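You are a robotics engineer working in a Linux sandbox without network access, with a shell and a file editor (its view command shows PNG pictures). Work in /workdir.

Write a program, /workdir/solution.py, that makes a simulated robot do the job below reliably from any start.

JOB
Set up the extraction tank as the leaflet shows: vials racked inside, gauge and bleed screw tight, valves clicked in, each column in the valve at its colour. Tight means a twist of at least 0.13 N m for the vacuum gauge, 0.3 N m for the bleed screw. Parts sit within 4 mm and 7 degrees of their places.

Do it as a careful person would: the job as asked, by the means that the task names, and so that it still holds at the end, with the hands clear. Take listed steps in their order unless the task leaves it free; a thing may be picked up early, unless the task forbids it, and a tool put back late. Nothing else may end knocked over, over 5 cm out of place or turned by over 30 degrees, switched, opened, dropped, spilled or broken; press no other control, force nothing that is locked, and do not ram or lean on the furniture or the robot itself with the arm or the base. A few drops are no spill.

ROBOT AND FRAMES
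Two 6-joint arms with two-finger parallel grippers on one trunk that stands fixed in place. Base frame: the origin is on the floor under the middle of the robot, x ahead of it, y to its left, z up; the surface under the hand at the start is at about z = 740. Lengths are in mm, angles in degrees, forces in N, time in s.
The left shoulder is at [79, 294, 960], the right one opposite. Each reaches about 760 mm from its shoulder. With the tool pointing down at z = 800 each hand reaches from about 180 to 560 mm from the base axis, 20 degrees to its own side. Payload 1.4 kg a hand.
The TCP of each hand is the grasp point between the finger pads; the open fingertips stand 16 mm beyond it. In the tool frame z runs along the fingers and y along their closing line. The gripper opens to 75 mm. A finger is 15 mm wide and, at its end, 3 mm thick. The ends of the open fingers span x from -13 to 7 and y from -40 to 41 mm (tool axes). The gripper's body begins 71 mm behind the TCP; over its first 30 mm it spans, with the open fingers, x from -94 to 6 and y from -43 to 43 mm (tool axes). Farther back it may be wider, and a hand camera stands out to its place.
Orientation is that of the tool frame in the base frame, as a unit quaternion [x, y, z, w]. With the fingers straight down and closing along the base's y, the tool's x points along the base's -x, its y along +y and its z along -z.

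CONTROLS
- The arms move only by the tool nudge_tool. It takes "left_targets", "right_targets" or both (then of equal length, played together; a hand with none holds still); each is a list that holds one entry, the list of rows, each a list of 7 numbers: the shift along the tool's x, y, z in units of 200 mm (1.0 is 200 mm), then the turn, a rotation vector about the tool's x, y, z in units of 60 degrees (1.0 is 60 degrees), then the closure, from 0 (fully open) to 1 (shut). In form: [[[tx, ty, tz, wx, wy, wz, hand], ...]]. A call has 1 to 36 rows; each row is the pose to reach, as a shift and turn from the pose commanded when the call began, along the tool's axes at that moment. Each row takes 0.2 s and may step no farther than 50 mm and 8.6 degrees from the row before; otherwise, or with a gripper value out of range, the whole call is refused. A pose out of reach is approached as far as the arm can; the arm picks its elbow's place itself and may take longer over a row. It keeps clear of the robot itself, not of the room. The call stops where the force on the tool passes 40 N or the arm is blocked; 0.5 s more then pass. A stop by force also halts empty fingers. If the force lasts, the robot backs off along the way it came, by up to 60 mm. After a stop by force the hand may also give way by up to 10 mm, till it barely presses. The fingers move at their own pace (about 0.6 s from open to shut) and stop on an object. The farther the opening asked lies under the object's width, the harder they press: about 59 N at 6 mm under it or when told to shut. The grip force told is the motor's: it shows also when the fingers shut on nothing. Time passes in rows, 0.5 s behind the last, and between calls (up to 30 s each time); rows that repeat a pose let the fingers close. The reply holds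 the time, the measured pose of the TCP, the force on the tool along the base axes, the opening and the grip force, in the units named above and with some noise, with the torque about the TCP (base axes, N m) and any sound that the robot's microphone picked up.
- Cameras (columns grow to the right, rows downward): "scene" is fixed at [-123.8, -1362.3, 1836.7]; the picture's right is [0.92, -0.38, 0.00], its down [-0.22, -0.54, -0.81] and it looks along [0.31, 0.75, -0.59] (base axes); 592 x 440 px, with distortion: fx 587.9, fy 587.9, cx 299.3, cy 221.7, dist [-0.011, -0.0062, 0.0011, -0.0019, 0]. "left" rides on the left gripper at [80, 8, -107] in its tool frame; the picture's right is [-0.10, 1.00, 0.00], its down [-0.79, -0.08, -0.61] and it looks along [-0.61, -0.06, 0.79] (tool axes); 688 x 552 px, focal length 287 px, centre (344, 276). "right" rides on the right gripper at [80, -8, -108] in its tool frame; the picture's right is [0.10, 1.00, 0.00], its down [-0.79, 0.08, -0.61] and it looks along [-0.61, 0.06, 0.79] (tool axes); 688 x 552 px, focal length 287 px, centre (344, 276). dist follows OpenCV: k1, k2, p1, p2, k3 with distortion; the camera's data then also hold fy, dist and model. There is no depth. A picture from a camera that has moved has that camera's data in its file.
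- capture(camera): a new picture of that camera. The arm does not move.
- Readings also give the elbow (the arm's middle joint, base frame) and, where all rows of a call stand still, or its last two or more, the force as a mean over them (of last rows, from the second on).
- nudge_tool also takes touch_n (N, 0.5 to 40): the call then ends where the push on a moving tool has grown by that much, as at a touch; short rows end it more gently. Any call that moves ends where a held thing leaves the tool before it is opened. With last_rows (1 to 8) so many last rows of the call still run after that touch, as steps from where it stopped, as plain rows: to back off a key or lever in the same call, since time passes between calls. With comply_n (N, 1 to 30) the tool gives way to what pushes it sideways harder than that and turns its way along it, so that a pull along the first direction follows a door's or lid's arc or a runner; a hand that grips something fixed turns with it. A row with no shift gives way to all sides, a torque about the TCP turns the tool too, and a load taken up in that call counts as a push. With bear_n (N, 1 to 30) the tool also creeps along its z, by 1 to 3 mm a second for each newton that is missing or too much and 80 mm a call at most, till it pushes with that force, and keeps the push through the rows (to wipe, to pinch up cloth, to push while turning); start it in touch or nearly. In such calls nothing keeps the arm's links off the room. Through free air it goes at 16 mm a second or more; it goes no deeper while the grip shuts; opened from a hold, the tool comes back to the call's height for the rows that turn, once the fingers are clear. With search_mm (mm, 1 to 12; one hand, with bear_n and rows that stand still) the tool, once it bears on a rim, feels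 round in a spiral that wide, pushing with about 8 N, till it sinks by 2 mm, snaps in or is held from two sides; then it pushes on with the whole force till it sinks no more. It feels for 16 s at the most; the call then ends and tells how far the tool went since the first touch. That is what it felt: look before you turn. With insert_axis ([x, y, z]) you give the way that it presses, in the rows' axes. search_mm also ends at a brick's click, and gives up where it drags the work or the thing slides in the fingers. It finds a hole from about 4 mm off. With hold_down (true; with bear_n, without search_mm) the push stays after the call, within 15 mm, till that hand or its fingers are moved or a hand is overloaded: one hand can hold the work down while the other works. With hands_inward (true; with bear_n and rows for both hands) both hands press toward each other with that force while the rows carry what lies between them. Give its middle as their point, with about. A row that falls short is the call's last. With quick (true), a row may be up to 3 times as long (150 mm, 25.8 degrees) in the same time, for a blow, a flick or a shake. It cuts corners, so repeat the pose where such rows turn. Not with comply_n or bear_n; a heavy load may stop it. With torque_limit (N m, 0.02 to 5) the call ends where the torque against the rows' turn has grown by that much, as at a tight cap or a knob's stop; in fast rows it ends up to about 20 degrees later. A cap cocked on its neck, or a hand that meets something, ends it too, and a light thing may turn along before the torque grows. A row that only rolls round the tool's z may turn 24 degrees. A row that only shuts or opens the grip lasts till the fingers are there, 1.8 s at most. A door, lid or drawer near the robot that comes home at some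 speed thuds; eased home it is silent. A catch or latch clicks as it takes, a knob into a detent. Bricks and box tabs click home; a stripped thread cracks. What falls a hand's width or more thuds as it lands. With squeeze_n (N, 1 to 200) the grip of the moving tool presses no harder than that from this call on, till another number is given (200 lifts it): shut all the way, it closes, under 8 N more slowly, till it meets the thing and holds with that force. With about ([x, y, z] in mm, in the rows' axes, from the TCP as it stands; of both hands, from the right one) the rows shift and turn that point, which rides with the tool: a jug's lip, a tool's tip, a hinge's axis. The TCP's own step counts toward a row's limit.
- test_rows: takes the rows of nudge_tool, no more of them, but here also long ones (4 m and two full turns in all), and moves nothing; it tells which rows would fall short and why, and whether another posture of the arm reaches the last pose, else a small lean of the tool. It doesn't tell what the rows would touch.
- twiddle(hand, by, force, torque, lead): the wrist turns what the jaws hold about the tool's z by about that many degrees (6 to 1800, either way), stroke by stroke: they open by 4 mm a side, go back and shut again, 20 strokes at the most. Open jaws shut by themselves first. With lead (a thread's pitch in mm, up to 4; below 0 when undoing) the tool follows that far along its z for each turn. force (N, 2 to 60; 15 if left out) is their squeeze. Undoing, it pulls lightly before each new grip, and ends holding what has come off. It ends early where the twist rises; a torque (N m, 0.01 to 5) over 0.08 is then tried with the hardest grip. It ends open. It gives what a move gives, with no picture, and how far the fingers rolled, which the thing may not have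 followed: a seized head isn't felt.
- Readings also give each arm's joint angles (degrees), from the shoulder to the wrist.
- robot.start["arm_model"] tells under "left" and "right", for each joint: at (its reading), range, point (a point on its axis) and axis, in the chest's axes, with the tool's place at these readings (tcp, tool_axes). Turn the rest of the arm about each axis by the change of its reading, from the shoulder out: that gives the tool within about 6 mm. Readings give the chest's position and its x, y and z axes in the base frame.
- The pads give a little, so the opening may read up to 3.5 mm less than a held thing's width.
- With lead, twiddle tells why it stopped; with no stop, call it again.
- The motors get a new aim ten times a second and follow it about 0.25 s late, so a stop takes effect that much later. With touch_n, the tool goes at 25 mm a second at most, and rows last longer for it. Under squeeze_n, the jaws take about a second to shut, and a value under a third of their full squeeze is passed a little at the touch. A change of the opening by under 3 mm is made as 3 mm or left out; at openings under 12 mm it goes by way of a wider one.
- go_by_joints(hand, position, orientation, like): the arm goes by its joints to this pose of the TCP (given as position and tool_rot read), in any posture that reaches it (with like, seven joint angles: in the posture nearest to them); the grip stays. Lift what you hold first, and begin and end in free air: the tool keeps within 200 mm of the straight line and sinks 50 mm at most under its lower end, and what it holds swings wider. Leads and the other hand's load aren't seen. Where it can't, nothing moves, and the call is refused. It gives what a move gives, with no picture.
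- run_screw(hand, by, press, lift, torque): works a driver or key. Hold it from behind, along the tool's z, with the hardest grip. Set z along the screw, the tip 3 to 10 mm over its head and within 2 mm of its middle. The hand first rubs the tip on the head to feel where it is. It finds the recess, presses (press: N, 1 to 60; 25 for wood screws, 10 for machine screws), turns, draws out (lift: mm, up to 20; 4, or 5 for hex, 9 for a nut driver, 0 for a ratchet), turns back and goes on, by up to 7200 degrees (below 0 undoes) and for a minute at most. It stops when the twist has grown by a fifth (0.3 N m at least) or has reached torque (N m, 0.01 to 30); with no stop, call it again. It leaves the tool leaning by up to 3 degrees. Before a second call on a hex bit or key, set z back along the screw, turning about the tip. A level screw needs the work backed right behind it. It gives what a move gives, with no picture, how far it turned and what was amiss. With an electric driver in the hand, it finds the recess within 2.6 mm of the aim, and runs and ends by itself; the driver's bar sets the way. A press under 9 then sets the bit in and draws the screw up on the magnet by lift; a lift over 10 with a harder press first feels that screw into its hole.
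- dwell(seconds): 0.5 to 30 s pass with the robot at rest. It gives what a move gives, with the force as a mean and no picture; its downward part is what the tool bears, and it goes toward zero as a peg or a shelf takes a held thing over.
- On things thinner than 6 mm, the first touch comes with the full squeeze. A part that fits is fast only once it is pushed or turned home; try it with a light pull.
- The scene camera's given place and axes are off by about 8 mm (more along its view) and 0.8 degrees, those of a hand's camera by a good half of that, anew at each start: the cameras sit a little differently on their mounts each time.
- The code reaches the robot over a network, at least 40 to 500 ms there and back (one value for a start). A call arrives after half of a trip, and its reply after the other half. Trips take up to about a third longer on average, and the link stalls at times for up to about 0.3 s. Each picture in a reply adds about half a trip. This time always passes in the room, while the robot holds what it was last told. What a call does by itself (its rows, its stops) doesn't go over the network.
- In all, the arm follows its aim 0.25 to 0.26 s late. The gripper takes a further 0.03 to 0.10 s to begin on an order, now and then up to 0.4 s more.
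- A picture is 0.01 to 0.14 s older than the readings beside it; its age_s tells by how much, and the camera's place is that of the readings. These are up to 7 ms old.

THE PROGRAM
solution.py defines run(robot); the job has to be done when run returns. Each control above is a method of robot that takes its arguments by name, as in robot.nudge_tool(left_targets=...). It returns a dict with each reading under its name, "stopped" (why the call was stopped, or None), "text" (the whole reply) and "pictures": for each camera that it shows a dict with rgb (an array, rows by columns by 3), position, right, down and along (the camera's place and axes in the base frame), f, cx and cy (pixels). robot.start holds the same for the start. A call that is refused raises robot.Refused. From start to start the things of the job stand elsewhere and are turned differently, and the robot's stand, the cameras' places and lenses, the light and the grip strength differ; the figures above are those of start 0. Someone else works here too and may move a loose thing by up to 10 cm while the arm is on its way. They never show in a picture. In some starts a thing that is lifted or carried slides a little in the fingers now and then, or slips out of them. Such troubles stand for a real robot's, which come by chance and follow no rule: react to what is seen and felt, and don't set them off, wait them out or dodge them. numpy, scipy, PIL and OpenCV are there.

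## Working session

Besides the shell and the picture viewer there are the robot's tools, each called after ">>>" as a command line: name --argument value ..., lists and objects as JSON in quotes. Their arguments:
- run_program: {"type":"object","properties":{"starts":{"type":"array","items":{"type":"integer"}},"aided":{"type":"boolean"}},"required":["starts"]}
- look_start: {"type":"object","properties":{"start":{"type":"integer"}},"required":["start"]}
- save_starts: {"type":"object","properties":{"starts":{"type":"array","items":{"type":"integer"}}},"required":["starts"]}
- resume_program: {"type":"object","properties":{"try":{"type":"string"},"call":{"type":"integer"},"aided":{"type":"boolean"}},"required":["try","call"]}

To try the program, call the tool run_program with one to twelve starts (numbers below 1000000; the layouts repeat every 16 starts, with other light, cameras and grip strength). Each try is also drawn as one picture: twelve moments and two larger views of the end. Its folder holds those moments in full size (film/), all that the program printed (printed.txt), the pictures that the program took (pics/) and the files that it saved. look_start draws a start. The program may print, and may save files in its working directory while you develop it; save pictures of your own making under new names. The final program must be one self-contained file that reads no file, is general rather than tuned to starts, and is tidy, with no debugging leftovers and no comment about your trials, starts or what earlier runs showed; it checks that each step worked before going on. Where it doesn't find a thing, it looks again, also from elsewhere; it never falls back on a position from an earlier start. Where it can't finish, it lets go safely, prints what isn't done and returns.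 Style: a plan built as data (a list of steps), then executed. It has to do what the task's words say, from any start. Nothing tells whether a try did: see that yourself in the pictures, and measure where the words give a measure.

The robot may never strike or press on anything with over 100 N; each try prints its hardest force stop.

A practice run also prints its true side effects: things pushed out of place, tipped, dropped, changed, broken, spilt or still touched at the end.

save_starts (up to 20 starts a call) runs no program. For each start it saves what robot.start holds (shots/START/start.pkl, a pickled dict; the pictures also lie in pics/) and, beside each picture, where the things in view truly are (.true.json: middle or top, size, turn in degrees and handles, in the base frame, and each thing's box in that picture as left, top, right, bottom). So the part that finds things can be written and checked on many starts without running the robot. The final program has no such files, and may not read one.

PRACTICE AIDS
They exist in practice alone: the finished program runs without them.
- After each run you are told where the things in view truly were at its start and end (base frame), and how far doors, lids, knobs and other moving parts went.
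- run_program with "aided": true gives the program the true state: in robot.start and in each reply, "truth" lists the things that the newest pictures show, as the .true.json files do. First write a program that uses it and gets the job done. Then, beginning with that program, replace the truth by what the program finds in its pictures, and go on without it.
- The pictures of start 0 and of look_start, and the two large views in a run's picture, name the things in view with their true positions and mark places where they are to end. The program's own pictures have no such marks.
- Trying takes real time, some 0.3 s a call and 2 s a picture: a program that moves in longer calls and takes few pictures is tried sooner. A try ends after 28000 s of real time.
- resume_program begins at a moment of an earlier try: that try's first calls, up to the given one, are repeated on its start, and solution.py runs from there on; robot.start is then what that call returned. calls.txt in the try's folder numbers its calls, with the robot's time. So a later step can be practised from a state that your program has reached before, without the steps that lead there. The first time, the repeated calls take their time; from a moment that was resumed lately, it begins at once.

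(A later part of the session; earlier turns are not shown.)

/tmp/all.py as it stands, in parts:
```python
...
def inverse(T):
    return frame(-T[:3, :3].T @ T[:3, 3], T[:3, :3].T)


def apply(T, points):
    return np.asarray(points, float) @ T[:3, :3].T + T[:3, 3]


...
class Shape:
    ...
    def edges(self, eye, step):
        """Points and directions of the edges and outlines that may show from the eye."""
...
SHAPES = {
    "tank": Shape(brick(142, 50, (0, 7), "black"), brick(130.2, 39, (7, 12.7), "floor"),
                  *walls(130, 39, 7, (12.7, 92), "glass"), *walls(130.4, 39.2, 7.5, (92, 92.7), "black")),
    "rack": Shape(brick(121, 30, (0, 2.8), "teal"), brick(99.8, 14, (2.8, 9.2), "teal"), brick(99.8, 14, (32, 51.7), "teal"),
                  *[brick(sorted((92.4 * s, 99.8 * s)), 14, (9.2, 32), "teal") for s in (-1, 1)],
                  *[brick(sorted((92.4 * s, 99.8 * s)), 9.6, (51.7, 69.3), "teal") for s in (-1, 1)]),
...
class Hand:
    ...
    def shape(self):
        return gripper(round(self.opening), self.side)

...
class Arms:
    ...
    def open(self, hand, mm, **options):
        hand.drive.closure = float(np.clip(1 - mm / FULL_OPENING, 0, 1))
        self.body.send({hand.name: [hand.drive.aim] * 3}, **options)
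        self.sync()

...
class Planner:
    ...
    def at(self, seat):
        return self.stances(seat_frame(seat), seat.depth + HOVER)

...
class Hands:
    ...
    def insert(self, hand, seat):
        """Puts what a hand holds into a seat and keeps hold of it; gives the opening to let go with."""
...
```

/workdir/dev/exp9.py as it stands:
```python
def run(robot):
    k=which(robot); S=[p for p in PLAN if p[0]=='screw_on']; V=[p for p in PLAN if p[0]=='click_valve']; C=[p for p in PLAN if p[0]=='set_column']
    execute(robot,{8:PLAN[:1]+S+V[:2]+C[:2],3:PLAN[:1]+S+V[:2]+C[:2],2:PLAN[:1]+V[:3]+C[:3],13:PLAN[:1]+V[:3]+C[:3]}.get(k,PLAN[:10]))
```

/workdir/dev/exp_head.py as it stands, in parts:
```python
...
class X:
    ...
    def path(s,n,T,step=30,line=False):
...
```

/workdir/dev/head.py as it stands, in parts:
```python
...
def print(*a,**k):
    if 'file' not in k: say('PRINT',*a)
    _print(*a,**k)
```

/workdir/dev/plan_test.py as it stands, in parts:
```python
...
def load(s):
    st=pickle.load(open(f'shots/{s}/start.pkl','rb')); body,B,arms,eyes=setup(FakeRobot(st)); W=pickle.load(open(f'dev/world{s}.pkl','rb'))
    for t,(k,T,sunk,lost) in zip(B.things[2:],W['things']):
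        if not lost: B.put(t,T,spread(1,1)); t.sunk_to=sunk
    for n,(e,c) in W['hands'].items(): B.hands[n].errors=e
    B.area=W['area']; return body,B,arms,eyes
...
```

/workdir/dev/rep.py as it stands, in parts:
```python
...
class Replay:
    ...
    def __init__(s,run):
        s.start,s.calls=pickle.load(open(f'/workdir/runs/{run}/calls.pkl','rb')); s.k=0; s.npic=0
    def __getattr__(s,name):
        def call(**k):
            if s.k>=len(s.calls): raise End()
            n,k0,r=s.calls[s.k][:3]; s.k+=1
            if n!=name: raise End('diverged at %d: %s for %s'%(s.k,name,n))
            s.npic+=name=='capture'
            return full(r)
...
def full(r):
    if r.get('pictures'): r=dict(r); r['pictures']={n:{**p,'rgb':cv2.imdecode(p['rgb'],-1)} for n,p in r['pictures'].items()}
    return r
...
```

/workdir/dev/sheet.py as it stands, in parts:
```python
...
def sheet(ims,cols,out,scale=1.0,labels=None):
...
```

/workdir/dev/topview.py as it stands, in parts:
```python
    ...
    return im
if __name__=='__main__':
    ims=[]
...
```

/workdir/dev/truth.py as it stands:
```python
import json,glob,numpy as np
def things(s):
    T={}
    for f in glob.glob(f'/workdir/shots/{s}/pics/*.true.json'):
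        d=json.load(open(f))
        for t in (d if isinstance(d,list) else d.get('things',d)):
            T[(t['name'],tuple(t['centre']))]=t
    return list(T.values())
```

```bash
cd /workdir; grep -v "look . *$" runs/009_start0/log.txt | cut -c1-175 | head -110
```

```text
   0     0 STEP ('survey',)
  26    43 lost []
  26    43 STEP ('draw_tank', 470)
  26    43  plan rack [ 338.2 -143.9  774.6] axis [0. 0. 1.] right a0 w28 [ 0.  0. 48.] cost 0.5  0.0s
  31    75   straddle (338 -144 794 y87 p-0) err [-0.8 -0.7 -0.4] open 42
  32    76   grasp 27.5/28.0 58N
  34    78   look r rac0.97 shift [-0.5  0.   0.3] 0.2deg
  35    80   carry (293 -145 817 y90 p-0) open 27.5 [-0.2 -1.4 23. ] lean 0.2
  37    82    lower [-1.8 -0.3  2.9] -> [-1.4 -0.1 -0.2] F [-0.1 -2.   2.8]
  41    86  brought rack [-1.3  1.8  0.9] lean 0.3
  41    86  plan lid [ 458.6 -126.8  758.7] axis [0. 0. 1.] right a0 w30 [-2.  0. 25.] cost 0.5  0.0s
  45    92   straddle (459 -126 772 y87 p-0) err [-0.3 -0.1 -0.3] open 44
  46    93   grasp 29.7/30.2 59N
  48    94   look r lid0.96 shift [-0.5 -0.  -0. ] 0.1deg
  49    97   carry (370 -125 794 y-270 p1) open 29.7 [-0.8 -0.4 23.7] lean 0.3
  51    99    lower [-1.4  0.9  3.8] -> [-1.5  0.4 -0. ] F [ 0.   0.9 -0.1]
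  55   103   look r rac0.50
  55   103  brought lid [-0.3 -2.   0.3] lean 0.2
  74   141  drawn [ 582.1 -127.5  741.3] -> [ 468.5 -126.2  741.5] goal [ 470.  -127.5  741.3] yaw -89.8
  74   141 STEP ('set_rack',)
  74   141  plan rack [ 290.3 -144.5  774.4] axis [0. 0. 1.] right a12 w28 [ 0.  0. 48.] cost 6.5  0.2s
  79   155   straddle (290 -146 794 y-270 p12) err [-0.7 -0.2  0.8] open 42
  80   156   grasp 27.5/28.0 59N
  82   158   look r rac0.76 shift [-1.   0.2  1.1] 1.1deg
  84   162   look r rac0.93 shift [ 1.9 -0.4 -1.9] 0.7deg
  84   162   carry (470 -127 905 y-270 p11) open 27.5 [-1.6 -3.3 97.9] lean 1.1
  88   168    lower [ 0.1  0.2 15.8] -> [-1.6 -0.6 -5.1] F [ 0.7  0.1 -1.1]
  88   168   peck True [-1.1  2.2 62.9] lean 0.8
  90   172    lower [0.3 0.2 9.3] -> [-1.5 -0.2  2.6] F [1.6 1.1 6.2]
  94   175   look r val0.52
  94   175  brought rack [-0.2  1.6  1.6] lean 0.1
  94   175 STEP ('draw_tank', 400)
  94   175  plan lid [ 369.  -126.7  758.9] axis [ 0. -0.  1.] right a0 w30 [-2.  0. 25.] cost 0.5  0.0s
 102   185   straddle (369 -125 772 y90 p0) err [-0.8 -0.4 -0.3] open 44
 103   186   grasp 29.7/30.2 58N
 105   188   look r lid0.98 shift [-0.5  0.   0.1] 0.2deg
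 106   190   carry (301 -151 796 y90 p0) open 29.7 [-0.1  0.3 24.1] lean 0.4
 108   192    lower [-1.7 -0.5  2.7] -> [-1.7 -0.2  0.3] F [-0.9 -1.6  2.1]
 112   197  brought lid [ 0.5 -2.2  0.4] lean 0.2
 134   238  drawn [ 468.5 -125.9  741.6] -> [ 408.7 -122.6  741.7] goal [ 400.  -125.9  741.6] yaw -90.4
 134   238 STEP ('rack_vial', -68.0)
 134   238  plan vial [ 327.2 -343.3  778.7] axis [-0.  0.  1.] right a15 w15 [ 0.  0. 59.] cost 0.4  0.9s
 137   247   look r tra0.50
 139   249   straddle (323 -341 811 y-15 p15) err [ 0.2  0.6 -0.7] open 29
 140   251   grasp 16.5/14.8 28N
 142   253   look r tra0.42 via0.88 shift [-0.6 -0.5 -0.8] 1.0deg
 144   257   look r via0.92 shift [ 0.1 -0.1 -0.4] 0.4deg
 144   257   carry (405 -189 909 y0 p14) open 16.5 [ 0.7 -3.1 81.5] lean 0.8
 148   263    lower [-0.3 -0.2 16.3] -> [-1.3 -0.1 -0.6] F [1.  0.3 5.3]
 148   263   peck True [-0.3  1.8 29.8] lean 0.5
 150   266    lower [-1.7 -0.3  2.5] -> [-2.3 -0.4 -2.6] F [-1.8 -0.8  2.1]
 154   270  brought vial [-0.1  2.4 -3.6] lean 1.0
 154   270 STEP ('rack_vial', -34.0)
 154   270  plan vial [ 374.8 -342.   778.6] axis [-0.  0.  1.] right a15 w15 [ 0.  0. 59.] cost 0.1  0.9s
 156   274   look r tra0.28
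 158   276   straddle (371 -340 811 y-15 p15) err [-0.4  0.2  0.6] open 29
 159   278   grasp 16.5/14.8 27N
 161   280   look r tra0.26 via0.91 shift [-1.  -0.4 -0.5] 1.1deg
 163   284   look r via0.93 shift [-0.   0.  -0.1] 0.2deg
 163   284   carry (405 -156 911 y15 p14) open 16.3 [ 1.6 -0.5 83. ] lean 0.5
 166   289    lower [-0.6 -0.3 14.1] -> [-2.3 -0.4 -4.6] F [1.3 1.  1.2]
 166   289   peck True [-0.8  2.8 25.9] lean 0.6
 168   291    lower [-1.3 -0.5  6.8] -> [-2.6 -1.1 -2.9] F [-0.9 -0.3  3. ]
 172   295  brought vial [-0.8  3.8 -3.3] lean 1.1
 172   295 STEP ('rack_vial', 0.0)
 172   295  plan vial [ 423.1 -341.9  778.1] axis [-0.  0.  1.] right a15 w15 [ 0.  0. 59.] cost 0.1  0.8s
 174   299   look r tra0.29
 178   304   straddle (419 -340 810 y-15 p15) err [-0.7  0.7  0.4] open 29
 179   306   grasp 16.3/14.8 27N
 181   307   look r tra0.25 via0.91 shift [-0.2 -0.5 -0.5] 0.7deg
 183   311   look r via0.96 shift [-0.1 -0.   0. ] 0.2deg
 183   311   carry (404 -124 912 y30 p14) open 16.3 [ 0.6  0.2 83.3] lean 0.4
 187   318    lower [ 0.   0.1 15.2] -> [-1.6 -2.  -5.4] F [1.6 0.6 0.3]
 187   318   peck True [-2.6  2.2 25.1] lean 0.9
 189   320    lower [-0.5 -0.8  8.6] -> [-2.5 -1.9 -2.8] F [-0.3  0.   0.5]
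 193   324  brought vial [-2.   2.8 -3.5] lean 0.5
 193   324 STEP ('rack_vial', 34.0)
 193   324  plan vial [ 471.  -341.6  777.4] axis [0. 0. 1.] right a15 w15 [ 0.  0. 59.] cost 0.1  0.8s
 195   328   look r tra0.39
 197   331   straddle (468 -340 810 y-15 p15) err [-0.7 -0.1  0. ] open 29
 198   333   grasp 16.3/14.8 27N
 200   335   look r tra0.32 via0.88 shift [-0.3 -0.1 -0.7] 0.8deg
 202   339   look r via0.97 shift [ 0.1  0.  -0.2] 0.3deg
 202   339   carry (404 -91 914 y30 p14) open 16.3 [-0.6 -0.2 84.8] lean 0.8
 204   342    lower [ 0.1 -0.2 15.4] -> [-1.5 -1.2 -6.9] F [ 1.1 -0.2  1.3]
 204   342   peck True [-2.1  2.3 23.6] lean 1.4
 206   345    lower [-0.9 -0.8  5.7] -> [-2.5 -1.7 -4.5] F [2.2 0.3 3.7]
 210   349  brought vial [-1.8  2.5 -4.8] lean 0.5
 210   349 STEP ('rack_vial', 68.0)
 210   349  plan vial [ 518.7 -341.3  777.2] axis [0. 0. 1.] right a15 w15 [ 0.  0. 59.] cost 0.3  0.9s
 212   354   look r tra0.37
 214   356   straddle (516 -341 809 y0 p15) err [ 1.  -0.8  0.9] open 29
 215   358   grasp 15.4/14.8 29N
 217   360   look r tra0.27 via0.92 shift [-0.2  0.3 -0.5] 0.4deg
 219   364   look r via0.95 shift [ 0.  -0.1 -0.1] 0.1deg
 219   364   carry (403 -56 908 y45 p15) open 15.4 [-0.1  2.7 79.4] lean 0.8
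 223   371    lower [ 0.3  0.3 14. ] -> [-1.6 -0.2 -5.9] F [ 1.1 -0.2  0.8]
 223   371   peck True [-1.3  2.3 24.6] lean 1.6
 225   373    lower [-0.5  0.   6.9] -> [-1.6 -1.5 -4.3] F [1.  0.5 1.3]
 229   377  brought vial [-2.9  1.4 -5.6] lean 1.0
 229   377 STEP ('set_lid',)
 229   377  plan lid [ 299.1 -152.1  758.9] axis [0. 0. 1.] right a0 w30 [-2.  0. 25.] cost 0.5  0.0s
 233   384   straddle (299 -151 772 y-270 p-0) err [-0.1 -0.5 -0.9] open 44
 234   386   grasp 29.7/30.2 58N
 236   387   look r lid0.97 shift [ 0.1  0.1 -0.4] 0.3deg
 238   391   look r lid0.96 shift [-0.1  0.  -0. ] 0.1deg
 238   391   carry (407 -122 875 y89 p-0) open 29.7 [ 0.9 -1.6 17. ] lean 0.4
 242   397    lower [ 0.5  0.7 11.9] -> [-0.1 -0.1  1.1] F [-0.1  1.5  4.9]
 242   397   peck True [ 0.2 -0.2  1.1] lean 0.2
 246   401  brought lid [ 0.2 -0.6  1.3] lean 0.3
```

```bash
cd /workdir; grep -v "look . *$" runs/009_start3/log.txt | cut -c1-260 | head -130
```

```text
   0     0 STEP ('survey',)
  56   142 lost []
  56   142 STEP ('screw_on', 'gauge', -111.6, 0.2)
  56   142  plan gauge [ 323.2 -282.5  757.1] axis [-0. -0.  1.] right a15 w40 [ 0.  0. 25.] cost 0.1  0.4s
  63   180   straddle (320 -282 772 y0 p15) err [-1.  -0.6 -0.5] open 54
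  64   181   grasp 38.9/40.0 54N
  66   183   look r gau0.81 shift [-0.5  0.1  1.2] 0.6deg
  68   188   look r gau0.84 val0.17 shift [ 0.   0.  -0.1] 0.0deg
  68   188   carry (334 65 826 y60 p16) open 38.9 [-1.5  2.4 28.6] lean 1.0
  71   193    lower [-0.1  0.3 13. ] -> [-1.1  0.1  3.6] F [ 0.2 -0.8  4.7]
  71   193   peck True [ 0.1 -1.1  3.5] lean 0.2
  75   198   look r val0.18
  75   198  brought gauge [-0.6  0.1  4.3] lean 0.4
  86   218   straddle (333 69 802 y-45 p0) err [-0.7  1.4 -0.3] open 54
  87   220   grasp 38.4/40.0 54N
  88   293      <twiddle>  fingers rolled: 309.0 | strokes: 5
  89   364      <twiddle>  fingers rolled: 58.0 | strokes: 3
  90   439      <twiddle>  fingers rolled: 209.0 | strokes: 4
  94   444   look l lid0.24 gau0.12 val0.59
  94   444 STEP ('screw_on', 'screw', 111.6, 0.45)
  94   444  plan screw [ 494.1 -204.3  751.8] axis [0. 0. 1.] right a0 w26 [ 0.   0.  20.5] cost 0.7  0.7s
 103   465   straddle (493 -203 766 y-60 p0) err [0.1 0.3 1.5] open 40
 104   466   grasp 24.7/26.0 54N
 106   468   look r scr0.92 shift [-0.6  0.   1.3] 0.3deg
 108   474   look r lid0.24 tra0.49 via0.55 gau0.20 scr0.82 val0.59 shift [-0.4  0.   0.6] 0.2deg
 108   474   relocate lid
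 114   486   RELOCATED lid [324.1 -43.  758.9] -> [329.4 -49.5 758.8] axis [ 0. -0.  1.]
 116   492   look r tra0.51 via0.59 scr0.89 shift [-0.  -0.   0.2] 0.1deg
 116   492   carry (310 -159 820 y30 p0) open 24.7 [-1.4  1.2 24.3] lean 0.9
 118   495    lower [ 0.3 -0.2 15.4] -> [-0.1 -0.6  6.4] F [-0.4  1.5  8.8]
 118   495   peck True [ 0.6 -0.   6.4] lean 0.1
 122   499   look r tra0.43 via0.59 val0.49
 122   499  brought screw [0.3 0.1 6.5] lean 0.3
 124   501   look r tra0.40 val0.58
 128   506   straddle (310 -160 799 y30 p0) err [0.4 0.3 0.7] open 40
 129   507   grasp 24.7/26.0 54N
 130   586      <twiddle>  fingers rolled: 108.0 | strokes: 4
 131   655      <twiddle> the grip shut on nothing fingers rolled: 132.0 | strokes: 2 | stopped: the grip shut on nothing
 132   657      <twiddle> the jaws are shut, and hold nothing fingers rolled: 0.0 | strokes: 0 | stopped: the jaws are shut, and hold nothing
 136   662   look r lid0.03 scr0.00
 136   662 STEP ('click_valve', -68.0)
 136   662  plan valve [215.4 169.  760.6] axis [ 0. -0.  1.] left a0 w14 [ 0.   0.  25.5] cost 0.5  0.9s
 139   672   look l lid0.32 gau0.07 val0.58
 141   675   straddle (214 169 777 y-45 p0) err [-0.1  0.2 -0.4] open 28
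 142   677   grasp 13.1/14.4 54N
 144   678   look l val0.75 shift [-0.8 -0.1 -1. ] 1.9deg
 146   682   look l lid0.05 gau0.18 scr0.13 val0.71 shift [ 0.2 -0.1 -0.3] 0.2deg
 146   682   relocate lid
 152   694   RELOCATED lid [329.2 -49.8 758.4] -> [334.5 -29.5 758.8] axis [0. 0. 1.]
 154   701   look l val0.78 shift [ 0.1 -0.  -0.2] 0.1deg
 154   701   carry (361 34 820 y-75 p-2) open 13.1 [-0.9 -1.9 35.1] lean 0.7
 159   710    lower [-0.2 -1.3 14.5] -> [-1.  -0.4  7. ] F [1.2 0.4 8.3]
 159   710   peck False [ 0.6 -0.6  7. ] lean 0.4
 161   711   look l val0.63 shift [ 0.7 -0.1  0.8] 2.6deg
 166   719    lower [-0.5  0.5 12.9] -> [-0.3 -0.   7.8] F [0.5 0.5 5.9]
 166   719   peck False [ 0.1 -0.1  7.8] lean 0.3
 168   720   look l val0.82 shift [ 0.2 -0.1 -0.8] 0.6deg
 171   725    lower [-0.3 -0.8 14.9] -> [-0.6 -0.7  6.7] F [0.5 0.4 7.7]
 171   725   peck False [ 0.6 -0.3  6.7] lean 0.5
 173   744      <nudge_tool>  the left tool went since the first touch: [0.5, -0.1, -1.7]
 173   744   feel True [-0.2  0.5  5. ] lean 1.0
 177   748  brought valve [-1.4 -0.8  6. ] lean 3.2
 180   762   look r val0.39
 182   765   straddle (360 27 791 y60 p15) err [ 0.6 -0.7  0. ] open 28
 183   767   grasp 13.3/14.4 54N
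 185   769   press 10 False [-0.8  0.3 -1.1] (359 27 790 y60 p15)
 186   772      <nudge_tool>  heard: snap
 187   773   press 20 False [-0.1 -0.  -4.6] (359 27 785 y59 p15)
 189   777   press 30 False [-1.  1. -0.] (358 28 785 y59 p14)
 193   781   look r val0.51
 193   781 STEP ('click_valve', -34.0)
 193   781  plan valve [359.9 168.4 760.2] axis [-0. -0.  1.] left a0 w14 [ 0.   0.  25.5] cost 0.6  0.9s
 196   793   look l val0.47
 200   798   straddle (359 169 776 y-45 p0) err [ 0.3 -0.3  0.6] open 28
 201   800   grasp 12.9/14.4 54N
 203   802   look l val0.77 val0.48 shift [ 0.3 -0.1 -1. ] 1.5deg
 205   806   look l val0.82 shift [-0. -0.  0.] 0.3deg
 205   806   carry (345 -1 828 y-76 p-1) open 12.9 [ 1.6 -1.8 40.6] lean 0.8
 210   814    lower [-0.3  0.4 13.1] -> [-0.1 -0.4  7.9] F [-0.7  0.8  6. ]
 210   814   peck False [0.5 0.1 7.9] lean 0.1
 212   815   look l val0.83 shift [-0.1  0.   0.2] 0.1deg
 216   821    lower [-0.1  0.5 13.3] -> [-0.1 -0.3  7.7] F [-0.9  0.1  5.9]
 216   821   peck False [0.3 0.  7.7] lean 0.2
 218   822   look l val0.87 shift [-0.2 -0.   0.4] 0.0deg
 222   828    lower [ 0.2 -0.2 13.7] -> [ 0.7 -0.7  7.5] F [-0.7 -0.9  6.4]
 222   828   peck False [0.4 1.1 7.5] lean 0.4
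 224   847      <nudge_tool>  the left tool went since the first touch: [0.6, 0.1, -2.8]
 224   847   feel True [-0.1  1.1  4.5] lean 0.7
 228   851   look l scr0.23
 228   851  brought valve [-0.4 -0.1  6.8] lean 0.6
 231   864   look r val0.38
 237   871   straddle (346 -2 792 y45 p15) err [ 0.9  1.  -0.4] open 28
 238   873   grasp 13.8/14.4 54N
 240   876   press 10 False [-0.3  0.3 -0.7] (346 -1 791 y45 p15)
 241   878      <nudge_tool>  heard: snap
 242   879   press 20 False [-0.4  0.2 -5.4] (346 -1 785 y45 p14)
 244   883   press 30 False [ 0.2  0.  -0.4] (346 -1 785 y45 p14)
 248   887   look r val0.41
 248   887 STEP ('set_column', 'red', -68.0)
 248   887  plan red [364.2 214.6 775.3] axis [-0.  0.  1.] left a15 w15 [ 0.  0. 60.] cost 1.5  1.3s
 258   908 PRINT red column: the fingers don't get round the red column
 258   908  plan red [364.1 214.6 775.2] axis [-0.  0.  1.] left a15 w15 [ 0.  0. 60.] cost 1.5  1.3s
 264   916   straddle (361 215 806 y-15 p15) err [ 0.8  0.7 -1.9] open 32
 265   918   grasp 18.4/14.8 26N
 267   919   look l red0.93 shift [-0.8 -0.6  1.6] 0.6deg
 269   922   look l red0.91 shift [ 0.4 -0.1  0.3] 1.2deg
 269   922   carry (355 35 876 y-45 p16) open 18.4 [ 0.8 -3.1 33.3] lean 0.4
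 273   929    lower [-1.2  0.1 14.5] -> [ 3.8 -4.   8.1] F [-1.   0.4  7.1]
 273   929   peck False [2.3 6.8 8.3] lean 1.6
 275   930   look l red0.95 shift [10.3 -1.7 -3.3] 10.6deg
 279   938    lower [ 0.3 -0.7 16.3] -> [ 7.5 -7.6  7.8] F [ 0.2 -0.7  6.8]
 279   938   peck False [ 4.7 12.9  8.2] lean 2.7
 281   939   look l red0.95 shift [ 14.5  -0.5 -10.9] 14.0deg
 286   947    lower [ 0.8  0.1 13.6] -> [-0.8  0.5  0.3] F [-0.3  0.4  4.9]
 286   947   peck True [-0.4 -0.9  0.3] lean 0.2
 288   950   press 6 False [ 0.1 -0.8  0. ] (358 33 841 y-45 p41)
 292   954  brought red [ 0.6  0.9 -0.8] lean 2.3
 292   954 STEP ('set_column', 'yellow', -34.0)
 292   954  plan yellow [199.4 213.8 775.5] axis [0. 0. 1.] left a-15 w15 [ 0.  0. 32.] cost 1.8  1.6s
 300   969   straddle (200 213 779 y-30 p-15) err [ 2.3 -1.4 -2.3] open 32
 301   971   grasp 15.0/14.8 21N
 303   973   look l yel0.73 shift [ 0.8 -0.5 -2.1] 1.4deg
 305   979   look l yel0.84 val0.42 shift [-0.4 -0.  -0.5] 0.6deg
 305   979   carry (339 -1 854 y-120 p-16) open 14.8 [ 2.4 -7.1 43.3] lean 1.6
 310   987    lower [-1.   1.   9.1] -> [-0.9 -0.3  4. ] F [-0.7  0.8  5.4]
 310   987   peck True [ 0.7 -0.6  4. ] lean 0.2
 312   990   press 6 False [-0.4  0.5  0.2] (345 -3 814 y-120 p-17)
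 316   995   look l val0.23
 316   995  brought yellow [ 0.1 -0.1  3.9] lean 0.3
 316   995 final gauge [-112.3   -0.    28. ] [ 0.1  0.  57. ]
```

```bash
cd /workdir; grep -v "look . *$" runs/009_start8/log.txt | cut -c6-200 | grep -v "look\|lower" | head -95; cat runs/009_start8/printed.txt | tail -5 | cut -c1-600
```

```text
    0 STEP ('survey',)
   58 lost []
   58 STEP ('screw_on', 'gauge', -111.6, 0.2)
   58  plan gauge [ 411.9 -379.   756.3] axis [-0.  0.  1.] right a15 w40 [ 0.  0. 25.] cost 0.0  0.5s
  100   straddle (409 -378 771 y-15 p15) err [-0.3 -1.1 -0.5] open 54
  102   grasp 38.6/40.0 58N
  110   carry (386 13 821 y45 p15) open 38.6 [ 1.6 -2.1 24.3] lean 0.2
  120   peck True [0.4 0.  3.3] lean 0.1
  126  brought gauge [-0.5  0.7  4. ] lean 0.5
  133   straddle (390 16 801 y45 p0) err [ 0.   0.4 -2.3] open 54
  135   grasp 38.6/40.0 58N
  207      <twiddle>  fingers rolled: 127.0 | strokes: 5
  280      <twiddle>  fingers rolled: 28.0 | strokes: 3
  307      <twiddle> the grip shut on nothing fingers rolled: 5.0 | strokes: 1 | stopped: the grip shut on nothing
  313 STEP ('screw_on', 'screw', 111.6, 0.45)
  313  plan screw [ 391.2 -319.1  752.8] axis [-0. -0.  1.] right a15 w26 [ 0.   0.  20.5] cost 0.1  0.5s
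  326   straddle (388 -318 766 y-15 p15) err [ 0.8 -0.1  1.8] open 40
  328   grasp 24.6/26.0 58N
  334   relocate lid
  349   RELOCATED lid [392.1 -94.7 758.7] -> [392.5 -98.7 758.9] axis [0. 0. 1.]
  356   carry (391 -205 825 y14 p14) open 24.6 [-6.4 12.  29.3] lean 1.5
  361   peck False [ 1.  -3.2  7. ] lean 0.3
  371   peck False [ 0.1 -1.6  7.2] lean 0.2
  377   peck True [ 1.9 -3.9  5.6] lean 0.3
  383      <nudge_tool>  heard: thud, thud, thud, thud
  383   relocate screw
  546 PRINT screw: the screw is nowhere to be seen
  546  plan screw [ 378.6 -211.4  785.1] axis [ 0. -0.  1.] right a15 w26 [ 0.   0.  20.5] cost 0.0  0.5s
  559   straddle (375 -212 799 y15 p15) err [ 0.2 -1.3  0.5] open 40
  566 PRINT screw: the fingers have missed the screw
  566  plan screw [ 378.6 -211.4  785.1] axis [ 0. -0.  1.] right a15 w26 [ 0.   0.  20.5] cost 0.0  0.5s
  584   straddle (375 -212 799 y15 p15) err [-1.2  0.7 -1. ] open 40
  591 PRINT screw: the fingers have missed the screw
  591  plan screw [ 378.6 -211.4  785.1] axis [ 0. -0.  1.] right a15 w26 [ 0.   0.  20.5] cost 0.0  0.5s
  603   straddle (375 -212 799 y15 p15) err [-0.9  0.5 -0.8] open 40
  610 PRINT screw: the fingers have missed the screw
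  610  plan screw [ 378.6 -211.4  785.1] axis [ 0. -0.  1.] right a15 w26 [ 0.   0.  20.5] cost 0.0  0.6s
  620   straddle (375 -212 799 y15 p15) err [-2.1 -0.5 -1.5] open 40
  627 PRINT screw: the fingers have missed the screw
  627  plan screw [ 378.6 -211.4  785.1] axis [ 0. -0.  1.] right a15 w26 [ 0.   0.  20.5] cost 0.0  0.5s
  634   straddle (375 -212 799 y15 p15) err [-1.3 -0.5  0. ] open 40
  641 PRINT screw: the fingers have missed the screw
  641  plan screw [ 378.6 -211.4  785.1] axis [ 0. -0.  1.] right a15 w26 [ 0.   0.  20.5] cost 0.0  0.5s
  653   straddle (375 -212 799 y15 p15) err [-0.8 -0.2 -0.2] open 40
  660 PRINT screw: the fingers have missed the screw
  660 FAILED the screw couldn't be brought to its place
  660 PRINT FAILED ('screw_on', 'screw', 111.6, 0.45) the screw couldn't be brought to its place
  660 STEP ('click_valve', -68.0)
  660  plan valve [271.  120.  760.3] axis [ 0. -0.  1.] left a0 w14 [ 0.   0.  25.5] cost 0.7  0.9s
  675   straddle (270 120 776 y-30 p0) err [-0.7  0.9  0.4] open 28
  676   grasp 13.7/14.4 58N
  685   carry (399 -31 825 y-105 p-1) open 13.7 [ 2.6  0.4 38.4] lean 1.1
  691   peck True [-0.7 -0.6  5.2] lean 0.5
  696  brought valve [0.3 0.1 6.2] lean 1.6
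  720 FAILED the fingers don't get round the valve
  720 PRINT FAILED ('click_valve', -68.0) the fingers don't get round the valve
  720 STEP ('click_valve', -34.0)
  720  plan valve [339.5  73.7 746. ] axis [-0.9 -0.4 -0. ] right a-90 w14 [ 4.5  0.  23.5] cost 10.2 STOP [ 519.6 -357.5  747.2] 23.5s
  763   straddle (332 69 757 y26 p-2) err [1.1 1.2 1.4] open 28
  765   grasp 12.8/14.4 58N
  774   carry (491 -359 782 y-1 p1) open 12.6 [-23.9   2.1   5.5] lean 0.2
  783  plan valve [ 506.7 -355.5  746.3] axis [-1.   0.   0.1] right a-45 w14 [ 4.6  0.  27.3] cost 5.8  1.1s
  792   straddle (489 -355 755 y-1 p44) err [-1.1 -0.3 -0.5] open 28
  794   grasp 12.8/14.4 58N
  804   carry (404 -71 822 y-60 p-38) open 12.8 [ 1.   6.  42.8] lean 1.2
  814   peck False [-1.7 -1.4 11.3] lean 1.8
  827   peck False [-1.8 -2.2  8.1] lean 0.9
  838   peck False [0.4 0.2 7. ] lean 0.9
  858      <nudge_tool>  the right tool went since the first touch: [2.0, 1.5, -3.4] | the right forearm leant on something, up to 16 N
  858   feel True [-0.4  3.7  2.5] lean 5.1
  859      <nudge_tool>  the right forearm leant on something, up to 12 N
  861      <nudge_tool>  the right forearm leant on something, up to 17 N
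  863      <nudge_tool>  the right forearm leant on something, up to 13 N
  863  brought valve [0.6 0.6 3.6] lean 2.4
  897 FAILED the fingers don't get round the valve
  897 PRINT FAILED ('click_valve', -34.0) the fingers don't get round the valve
  897 STEP ('set_column', 'red', -68.0)
  897  plan red [459.8 274.3 774.9] axis [ 0. -0.  1.] left a15 w15 [ 0.  0. 60.] cost 1.6  1.3s
  916   straddle (457 274 806 y0 p15) err [-0.3  1.2 -0.2] open 32
  918   grasp 18.7/14.8 21N
  926   carry (396 -23 871 y-44 p16) open 18.7 [ 1.  -0.8 26.3] lean 0.5
  933   peck True [3.7 4.  3.7] lean 0.8
  936   press 6 False [ 0.5 -0.8  0.5] (400 -26 849 y-45 p17)
  941  brought red [2.3 2.1 3.3] lean 2.2
  941 STEP ('set_column', 'yellow', -34.0)
  941  plan yellow [282.8 251.4 774.9] axis [-0. -0.  1.] left a15 w15 [ 0.  0. 60.] cost 1.9  1.4s
  958   straddle (280 250 806 y-15 p15) err [ 0.3 -0.4  0. ] open 32
  960   grasp 18.3/14.8 22N
  973   carry (395 -55 871 y-90 p17) open 18.3 [ 7.8 -2.1 27.5] lean 6.8
  980   peck False [5.3 3.5 6.9] lean 1.3
  988   peck True [-1.  -1.9  5.9] lean 0.7
  991   press 6 False [-0.3  0.5  0.4] (395 -61 842 y-89 p9)
  996   relocate yellow
 1012   RELOCATED yellow [395.3 -58.8 819.1] -> [ 490.2 -123.3  747. ] axis [ 0.1 -1.   0. ]
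 1012 FAILED no hand can bring the yellow column to its place
FAILED ('screw_on', 'screw', 111.6, 0.45) the screw couldn't be brought to its place
FAILED ('click_valve', -68.0) the fingers don't get round the valve
FAILED ('click_valve', -34.0) the fingers don't get round the valve
FAILED ('set_column', 'yellow', -34.0) no hand can bring the yellow column to its place
clock 1012 pics 87 cpu 146
```

```bash
cd /workdir; export OPENBLAS_NUM_THREADS=1; cat > dev/show.py <<'E'
"""show.py run call[,call..] [scale] [crop radius] [kind]: pictures of a run with the belief drawn in"""
from rep import *
def picture(run,call,s=1.,r=None,kind=None,wire=True,cache={}):
    if run not in cache: cache[run]=pickle.load(open(f'runs/{run}/calls.pkl','rb'))[1],pickle.load(open(f'runs/{run}/looks.pkl','rb'))
    calls,L=cache[run]; k=max(i for i in range(min(call,len(calls))) if calls[i][0]=='capture'); p=list(full(calls[k][2])['pictures'].values())[0]
    im=np.ascontiguousarray(cv2.resize(p['rgb'][...,::-1],None,fx=s,fy=s,interpolation=cv2.INTER_CUBIC)); c=np.array([344,276]); at=np.array([344,150])
    for l in [l for l in L if l['call']==k+1]:
        eye=l['eye']; best=1e9
        for kd,T,sh in l['things']:
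            P=(apply(T,SHAPES[kd].edges(apply(inverse(T),eye[:3,3]),3 if s<3 else 1.5)[0])-eye[:3,3])@eye[:3,:3]; P=P[P[:,2]>30]
            px=c-.5+p['f']*P[:,:2]/P[:,2:]
            if kd==kind and len(P) and P[:,2].mean()<best: best=P[:,2].mean(); at=px.mean(0)
            for q in px[(np.abs(px-c)<400).all(1)] if wire else (): cv2.circle(im,tuple(np.round(((q+.5)*s-.5)*16).astype(int)),int(7*s**.5),(0,255,0) if sh is None or sh>.55 else (0,0,255),-1,cv2.LINE_AA,4)
    if r: x,y=int(np.clip(at[0],r,688-r)*s),int(np.clip(at[1],r,552-r)*s); r=int(r*s); im=im[y-r:y+r,x-r:x+r]
    im=np.ascontiguousarray(im[::-1,::-1]); cv2.putText(im,'%s %d'%(run[-7:],k+1),(4,14),0,.45,(0,255,255),1); return im
if __name__=='__main__':
    a=sys.argv[1:]; s=float(a[2]) if len(a)>2 else .7; r=int(a[3]) if len(a)>3 else None
    ims=[picture(a[0],int(c.rstrip('n')),s,r,a[4] if len(a)>4 else None,c[-1]!='n') for c in a[1].split(',')]
    sheet(ims,max(1,min(len(ims),1500//ims[0].shape[1])),'v/a.png')
E
python dev/show.py 009_start3 75n,94n,122n,136n,161n,177n,193n,269n,275n,281n,292n,316n 1.8 100
```

```text
(no output)
```

View /workdir/v/a.png

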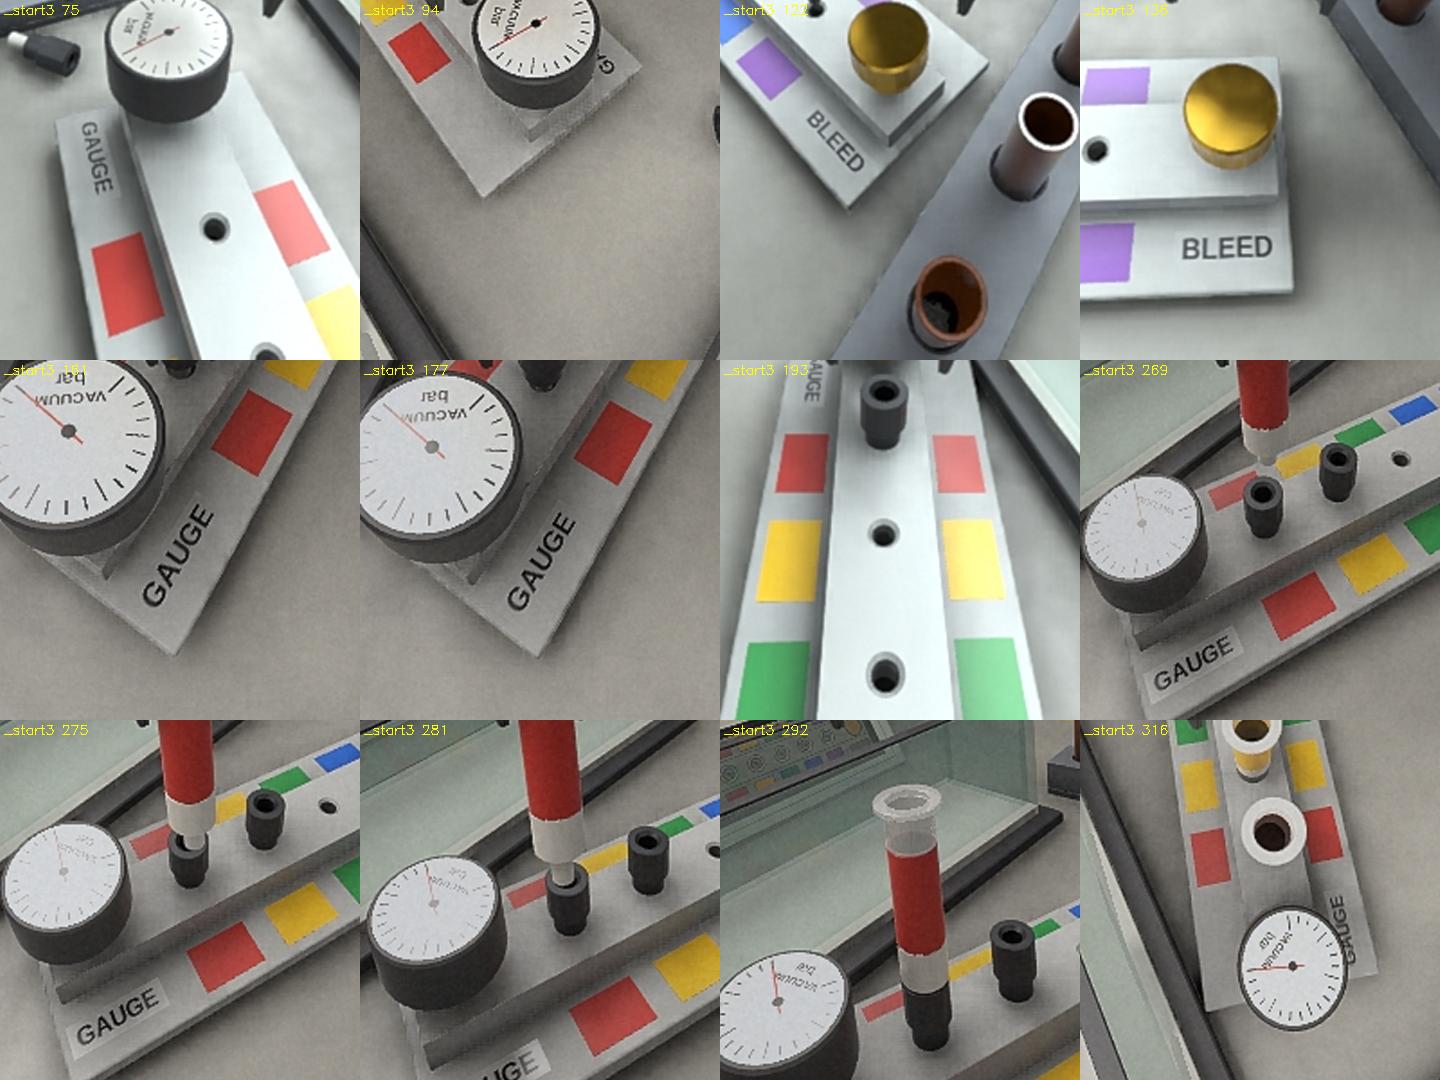

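```bash
cd /workdir; export OPENBLAS_NUM_THREADS=1; grep -v "look . *$" runs/009_start13/log.txt | cut -c1-230 | grep -v "lower" | head -90
```

```text
   0     0 STEP ('survey',)
  57   151 lost []
  57   151 STEP ('click_valve', -68.0)
  57   151  plan valve [266.9  19.8 760.6] axis [0. 0. 1.] right a0 w14 [ 0.   0.  25.5] cost 0.4  0.7s
  66   183   straddle (266 18 777 y60 p0) err [2.1 0.1 0.6] open 28
  67   184   grasp 13.3/14.4 54N
  69   186   look r val0.88 shift [-1. -0. -0.] 1.6deg
  71   189   look r val0.79 shift [ 0.2 -0.  -1.1] 0.5deg
  71   189   carry (322 -93 819 y45 p-2) open 13.3 [ 3.5 -0.9 32.9] lean 0.7
  73   192   peck True [-1.   0.7  5.5] lean 0.3
  77   196  brought valve [-0.6 -0.4  6.8] lean 0.4
  87   208   straddle (320 -90 794 y30 p15) err [-1.3 -1.9 -1.7] open 28
  88   210   grasp 13.6/14.4 54N
  90   212   press 10 False [-0.6 -0.3 -1.8] (318 -92 789 y30 p15)
  91   215      <nudge_tool>  heard: snap
  92   216   press 20 False [-0.2  0.  -4.4] (318 -92 785 y31 p16)
  94   220   press 30 False [ 0.1 -0.5 -0.4] (318 -92 784 y31 p16)
  98   224   look r pur0.51
  98   224 STEP ('click_valve', -34.0)
  98   224  plan valve [319.6  18.  760.4] axis [-0. -0.  1.] right a0 w14 [ 0.   0.  25.5] cost 0.6  0.8s
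 104   232   straddle (318 16 777 y60 p0) err [-0.5 -0.7 -0.4] open 28
 105   234   grasp 13.6/14.4 55N
 107   236   look r val0.84 shift [-0.3 -0.1 -0.7] 1.6deg
 109   239   look r val0.81 shift [ 0.2 -0.  -0.5] 0.4deg
 109   239   carry (320 -126 818 y60 p-2) open 13.6 [ 1.9 -1.2 33. ] lean 0.4
 113   245   peck False [0.5 0.1 7.8] lean 0.7
 115   246   look r val0.82 shift [ 0.3 -0.  -0.5] 0.1deg
 119   252   peck False [-0.8  1.   8.4] lean 0.8
 121   253   look r val0.81 shift [ 0.2 -0.   0.1] 0.4deg
 123   257   peck False [-0.4  0.8  8.7] lean 0.3
 125   275      <nudge_tool>  the right tool went since the first touch: [0.3, 1.0, -2.0]
 125   275   feel False [0.  1.4 6.4] lean 1.4
 127   276   look r val0.77 shift [ 0.1 -0.   0. ] 0.3deg
 131   283   peck False [-1.8  1.5  6.7] lean 0.7
 133   284   look r val0.71 shift [-0.2  0.   0.3] 0.0deg
 136   289   peck False [-1.2  1.1  6.8] lean 0.3
 138   290   look r lid0.51 val0.75 shift [-0.  -0.   0.2] 0.2deg
 141   295   peck False [-1.2  0.8  7. ] lean 0.6
 143   313      <nudge_tool>  the right tool went since the first touch: [-0.2, -0.4, -1.0]
 143   313   feel True [-1.2  0.2  5.5] lean 1.3
 147   317  brought valve [0.1 0.  5.9] lean 0.7
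 151   323   straddle (320 -124 793 y30 p15) err [ 0.2 -0.1 -1.3] open 28
 152   324   grasp 13.9/14.4 54N
 154   327   press 10 False [-0.1 -0.  -0.2] (320 -124 791 y30 p15)
 156   330   press 20 False [-0.2 -0.3 -1.4] (320 -124 789 y30 p15)
 157   333      <nudge_tool>  heard: snap
 158   334   press 30 False [-0.4  0.  -4.9] (319 -124 784 y31 p14)
 162   338 STEP ('click_valve', 0.0)
 162   338  plan valve [367.3  18.8 760. ] axis [-0. -0.  1.] right a0 w14 [ 0.   0.  25.5] cost 0.7  0.8s
 170   350   straddle (366 17 776 y45 p0) err [-0.7 -0.3 -2. ] open 28
 171   351   grasp 13.3/14.4 54N
 173   353   look r val0.78 shift [ 0.3  0.1 -0.6] 1.2deg
 175   356   look r val0.77 shift [ 0.6 -0.  -1. ] 0.2deg
 175   356   carry (326 -158 816 y30 p-1) open 13.3 [ 1.2  4.2 32.3] lean 0.9
 180   364   peck False [-0.3  1.6  7.1] lean 0.5
 182   365   look r lid0.26 val0.60 val0.29 val0.29 shift [ 0.6 -0.2 -0.8] 0.4deg
 184   369   peck False [-1.   1.9  8. ] lean 0.5
 186   370   look r lid0.27 val0.69 val0.20 val0.33 shift [ 0.1 -0.  -0.2] 0.2deg
 190   376   peck False [0.4 0.8 8. ] lean 0.8
 192   394      <nudge_tool>  the right tool went since the first touch: [-0.2, -0.4, -0.7]
 192   394   feel False [ 0.6 -0.4  6.9] lean 1.3
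 194   395   look r val0.70 shift [0.1 0.  0.1] 0.2deg
 198   402   peck False [-0.2  2.5  7.5] lean 0.5
 200   403   look r lid0.27 val0.64 val0.31 val0.28 shift [ 0.4  0.2 -0.6] 0.4deg
 203   408   peck False [-0.9  2.1  7.7] lean 0.6
 205   409   look r lid0.26 val0.67 val0.24 val0.26 shift [-0.  -0.1  0. ] 0.2deg
 209   415   peck False [-0.9  1.6  7.8] lean 0.7
 211   433      <nudge_tool>  the right tool went since the first touch: [-0.2, -0.4, -0.5]
 211   433   feel False [0.2 0.5 6.9] lean 1.1
 213   434   look r val0.69 shift [ 0.2 -0.1  0.4] 0.6deg
 216   440   peck False [-1.   1.4  6.8] lean 0.2
 218   441   look r lid0.29 val0.68 val0.26 val0.29 shift [-0.1 -0.  -0.3] 0.4deg
 222   448   peck False [-1.6  1.1  7.2] lean 0.4
 224   449   look r lid0.28 val0.70 val0.21 val0.33 shift [-0.2 -0.   0. ] 0.4deg
 229   456   peck False [-0.2  0.9  7.4] lean 0.7
 231   475      <nudge_tool>  the right tool went since the first touch: [-0.1, -0.4, -0.4]
 231   475   feel False [-1.  -0.7  6.2] lean 1.2
 233   476   look r val0.70 shift [-0.2  0.1  0.7] 0.5deg
 233   476 PRINT valve: the valve doesn't go into the lid
 236   481   look r lid0.06 red0.08 val0.62 shift [ 3.4 -0.9 -2.6] 3.2deg
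 236   481   carry (365 9 806 y45 p-2) open 13.3 [ -2.6 -11.6  35.8] lean 3.8
 239   486      <nudge_tool>  heard: snap
 241   490      <nudge_tool> stopped in row 9 (right hand): the arm was blocked; the commanded pose is now the measured one stops so far: 1 | stopped in row 9 (right hand): the arm was blocked; the commanded pose is now the measur
 241   490   peck False [-10.  -16.3  30.4] lean 3.3
 242   492      <nudge_tool>  stops so far: 1
 243   492   look r str0.47 red0.10 val0.71 shift [-2.3  0.2  0.9] 2.7deg
 244   493      <nudge_tool>  stops so far: 1
 245   495      <nudge_tool>  stops so far: 1
 246   496      <nudge_tool>  stops so far: 1
 247   498      <nudge_tool>  stops so far: 1
```

```bash
cd /workdir; export OPENBLAS_NUM_THREADS=1; python - <<'E'
import sys; sys.path.insert(0,'dev')
from show import *
ims=[picture('009_start3',c,3,60,'screw',w) for c,w in((106,1),(116,1),(122,1),(124,1),(136,1),(146,0),(154,0),(228,0))]+[picture('009_start8',c,3,60,'screw',w) for c,w in((int(x),1) for x in [l.split()[0] for l in open('runs/009_start8/log.txt') if 'look r' in l and 'scr0' in l and 'shift' in l][:4])]
sheet(ims,4,'v/a.png')
E
grep -n "twiddle" runs/009_start3/calls.txt | cut -c1-300; python - <<'E'
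import pickle
c=pickle.load(open('/workdir/runs/009_start3/calls.pkl','rb'))[1]
for k in (86,87,88,89,128,129,130): 
    r=c[k][2]; print(c[k][0],r['right_position'],r['right_joint angles'],r['right_opening'],r['right_ft_torque'],r['right_contact_force'])
print(c[87][2]['text'][:300])
E
```

```text
88:88 292.6 s twiddle
89:89 364.4 s twiddle
90:90 439.2 s twiddle
130:130 585.6 s twiddle
131:131 655.2 s twiddle
132:132 657.3 s twiddle
nudge_tool [274.0, -443.2, 1002.2] [-32.8, -5.1, 0.0, 103.6, 68.9, 91.0, -1.7] 52.9 [0.03, 0.01, 0.0] [-0.8, -0.2, 0.2]
twiddle [274.1, -443.4, 1001.0] [-32.9, -4.9, 0.0, 103.7, 68.7, 91.0, -1.6] 52.9 [-0.02, 0.01, 0.03] [-1.2, -0.5, 0.3]
twiddle [274.4, -443.9, 1000.5] [-32.9, -4.8, 0.0, 103.7, 68.6, 91.1, -1.6] 52.9 [0.01, 0.04, 0.0] [-0.2, -0.3, 0.0]
twiddle [275.0, -444.4, 1000.1] [-32.9, -4.7, 0.0, 103.7, 68.5, 91.1, -1.6] 52.9 [-0.02, 0.0, 0.0] [-0.5, -0.6, 0.9]
nudge_tool [314.9, -151.6, 800.9] [30.1, 25.3, 0.0, 116.8, 36.0, 90.2, 1.3] 24.7 [-0.03, 0.02, 0.01] [-0.3, 1.1, 2.7]
twiddle [319.2, -147.5, 791.4] [22.2, 19.6, 0.0, 128.6, 29.3, 90.3, 88.2] 75.0 [0.06, 0.02, 0.03] [0.0, 0.7, -0.2]
twiddle [317.9, -138.6, 786.7] [25.5, 25.6, 0.0, 120.5, 32.7, 90.9, 58.3] 0.0 [0.02, 0.0, 0.06] [-0.9, 0.7, 0.4]
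clock: 292.6
left_position: [344.0, 65.2, 814.8]
left_tool_rot: [0.91, 0.414, -0.003, -0.013]
left_contact_force: [0.7, -0.9, 1.2]
left_mean force: [0.73, -0.55, 0.54]
left_ft_torque: [0.06, -0.01, 0.05]
left_opening: 74.6
left_grip_force: 0.0
left_joint angles: [46.4, 31.9, 0.0, 102.6, 46.9, 90.1, 
```

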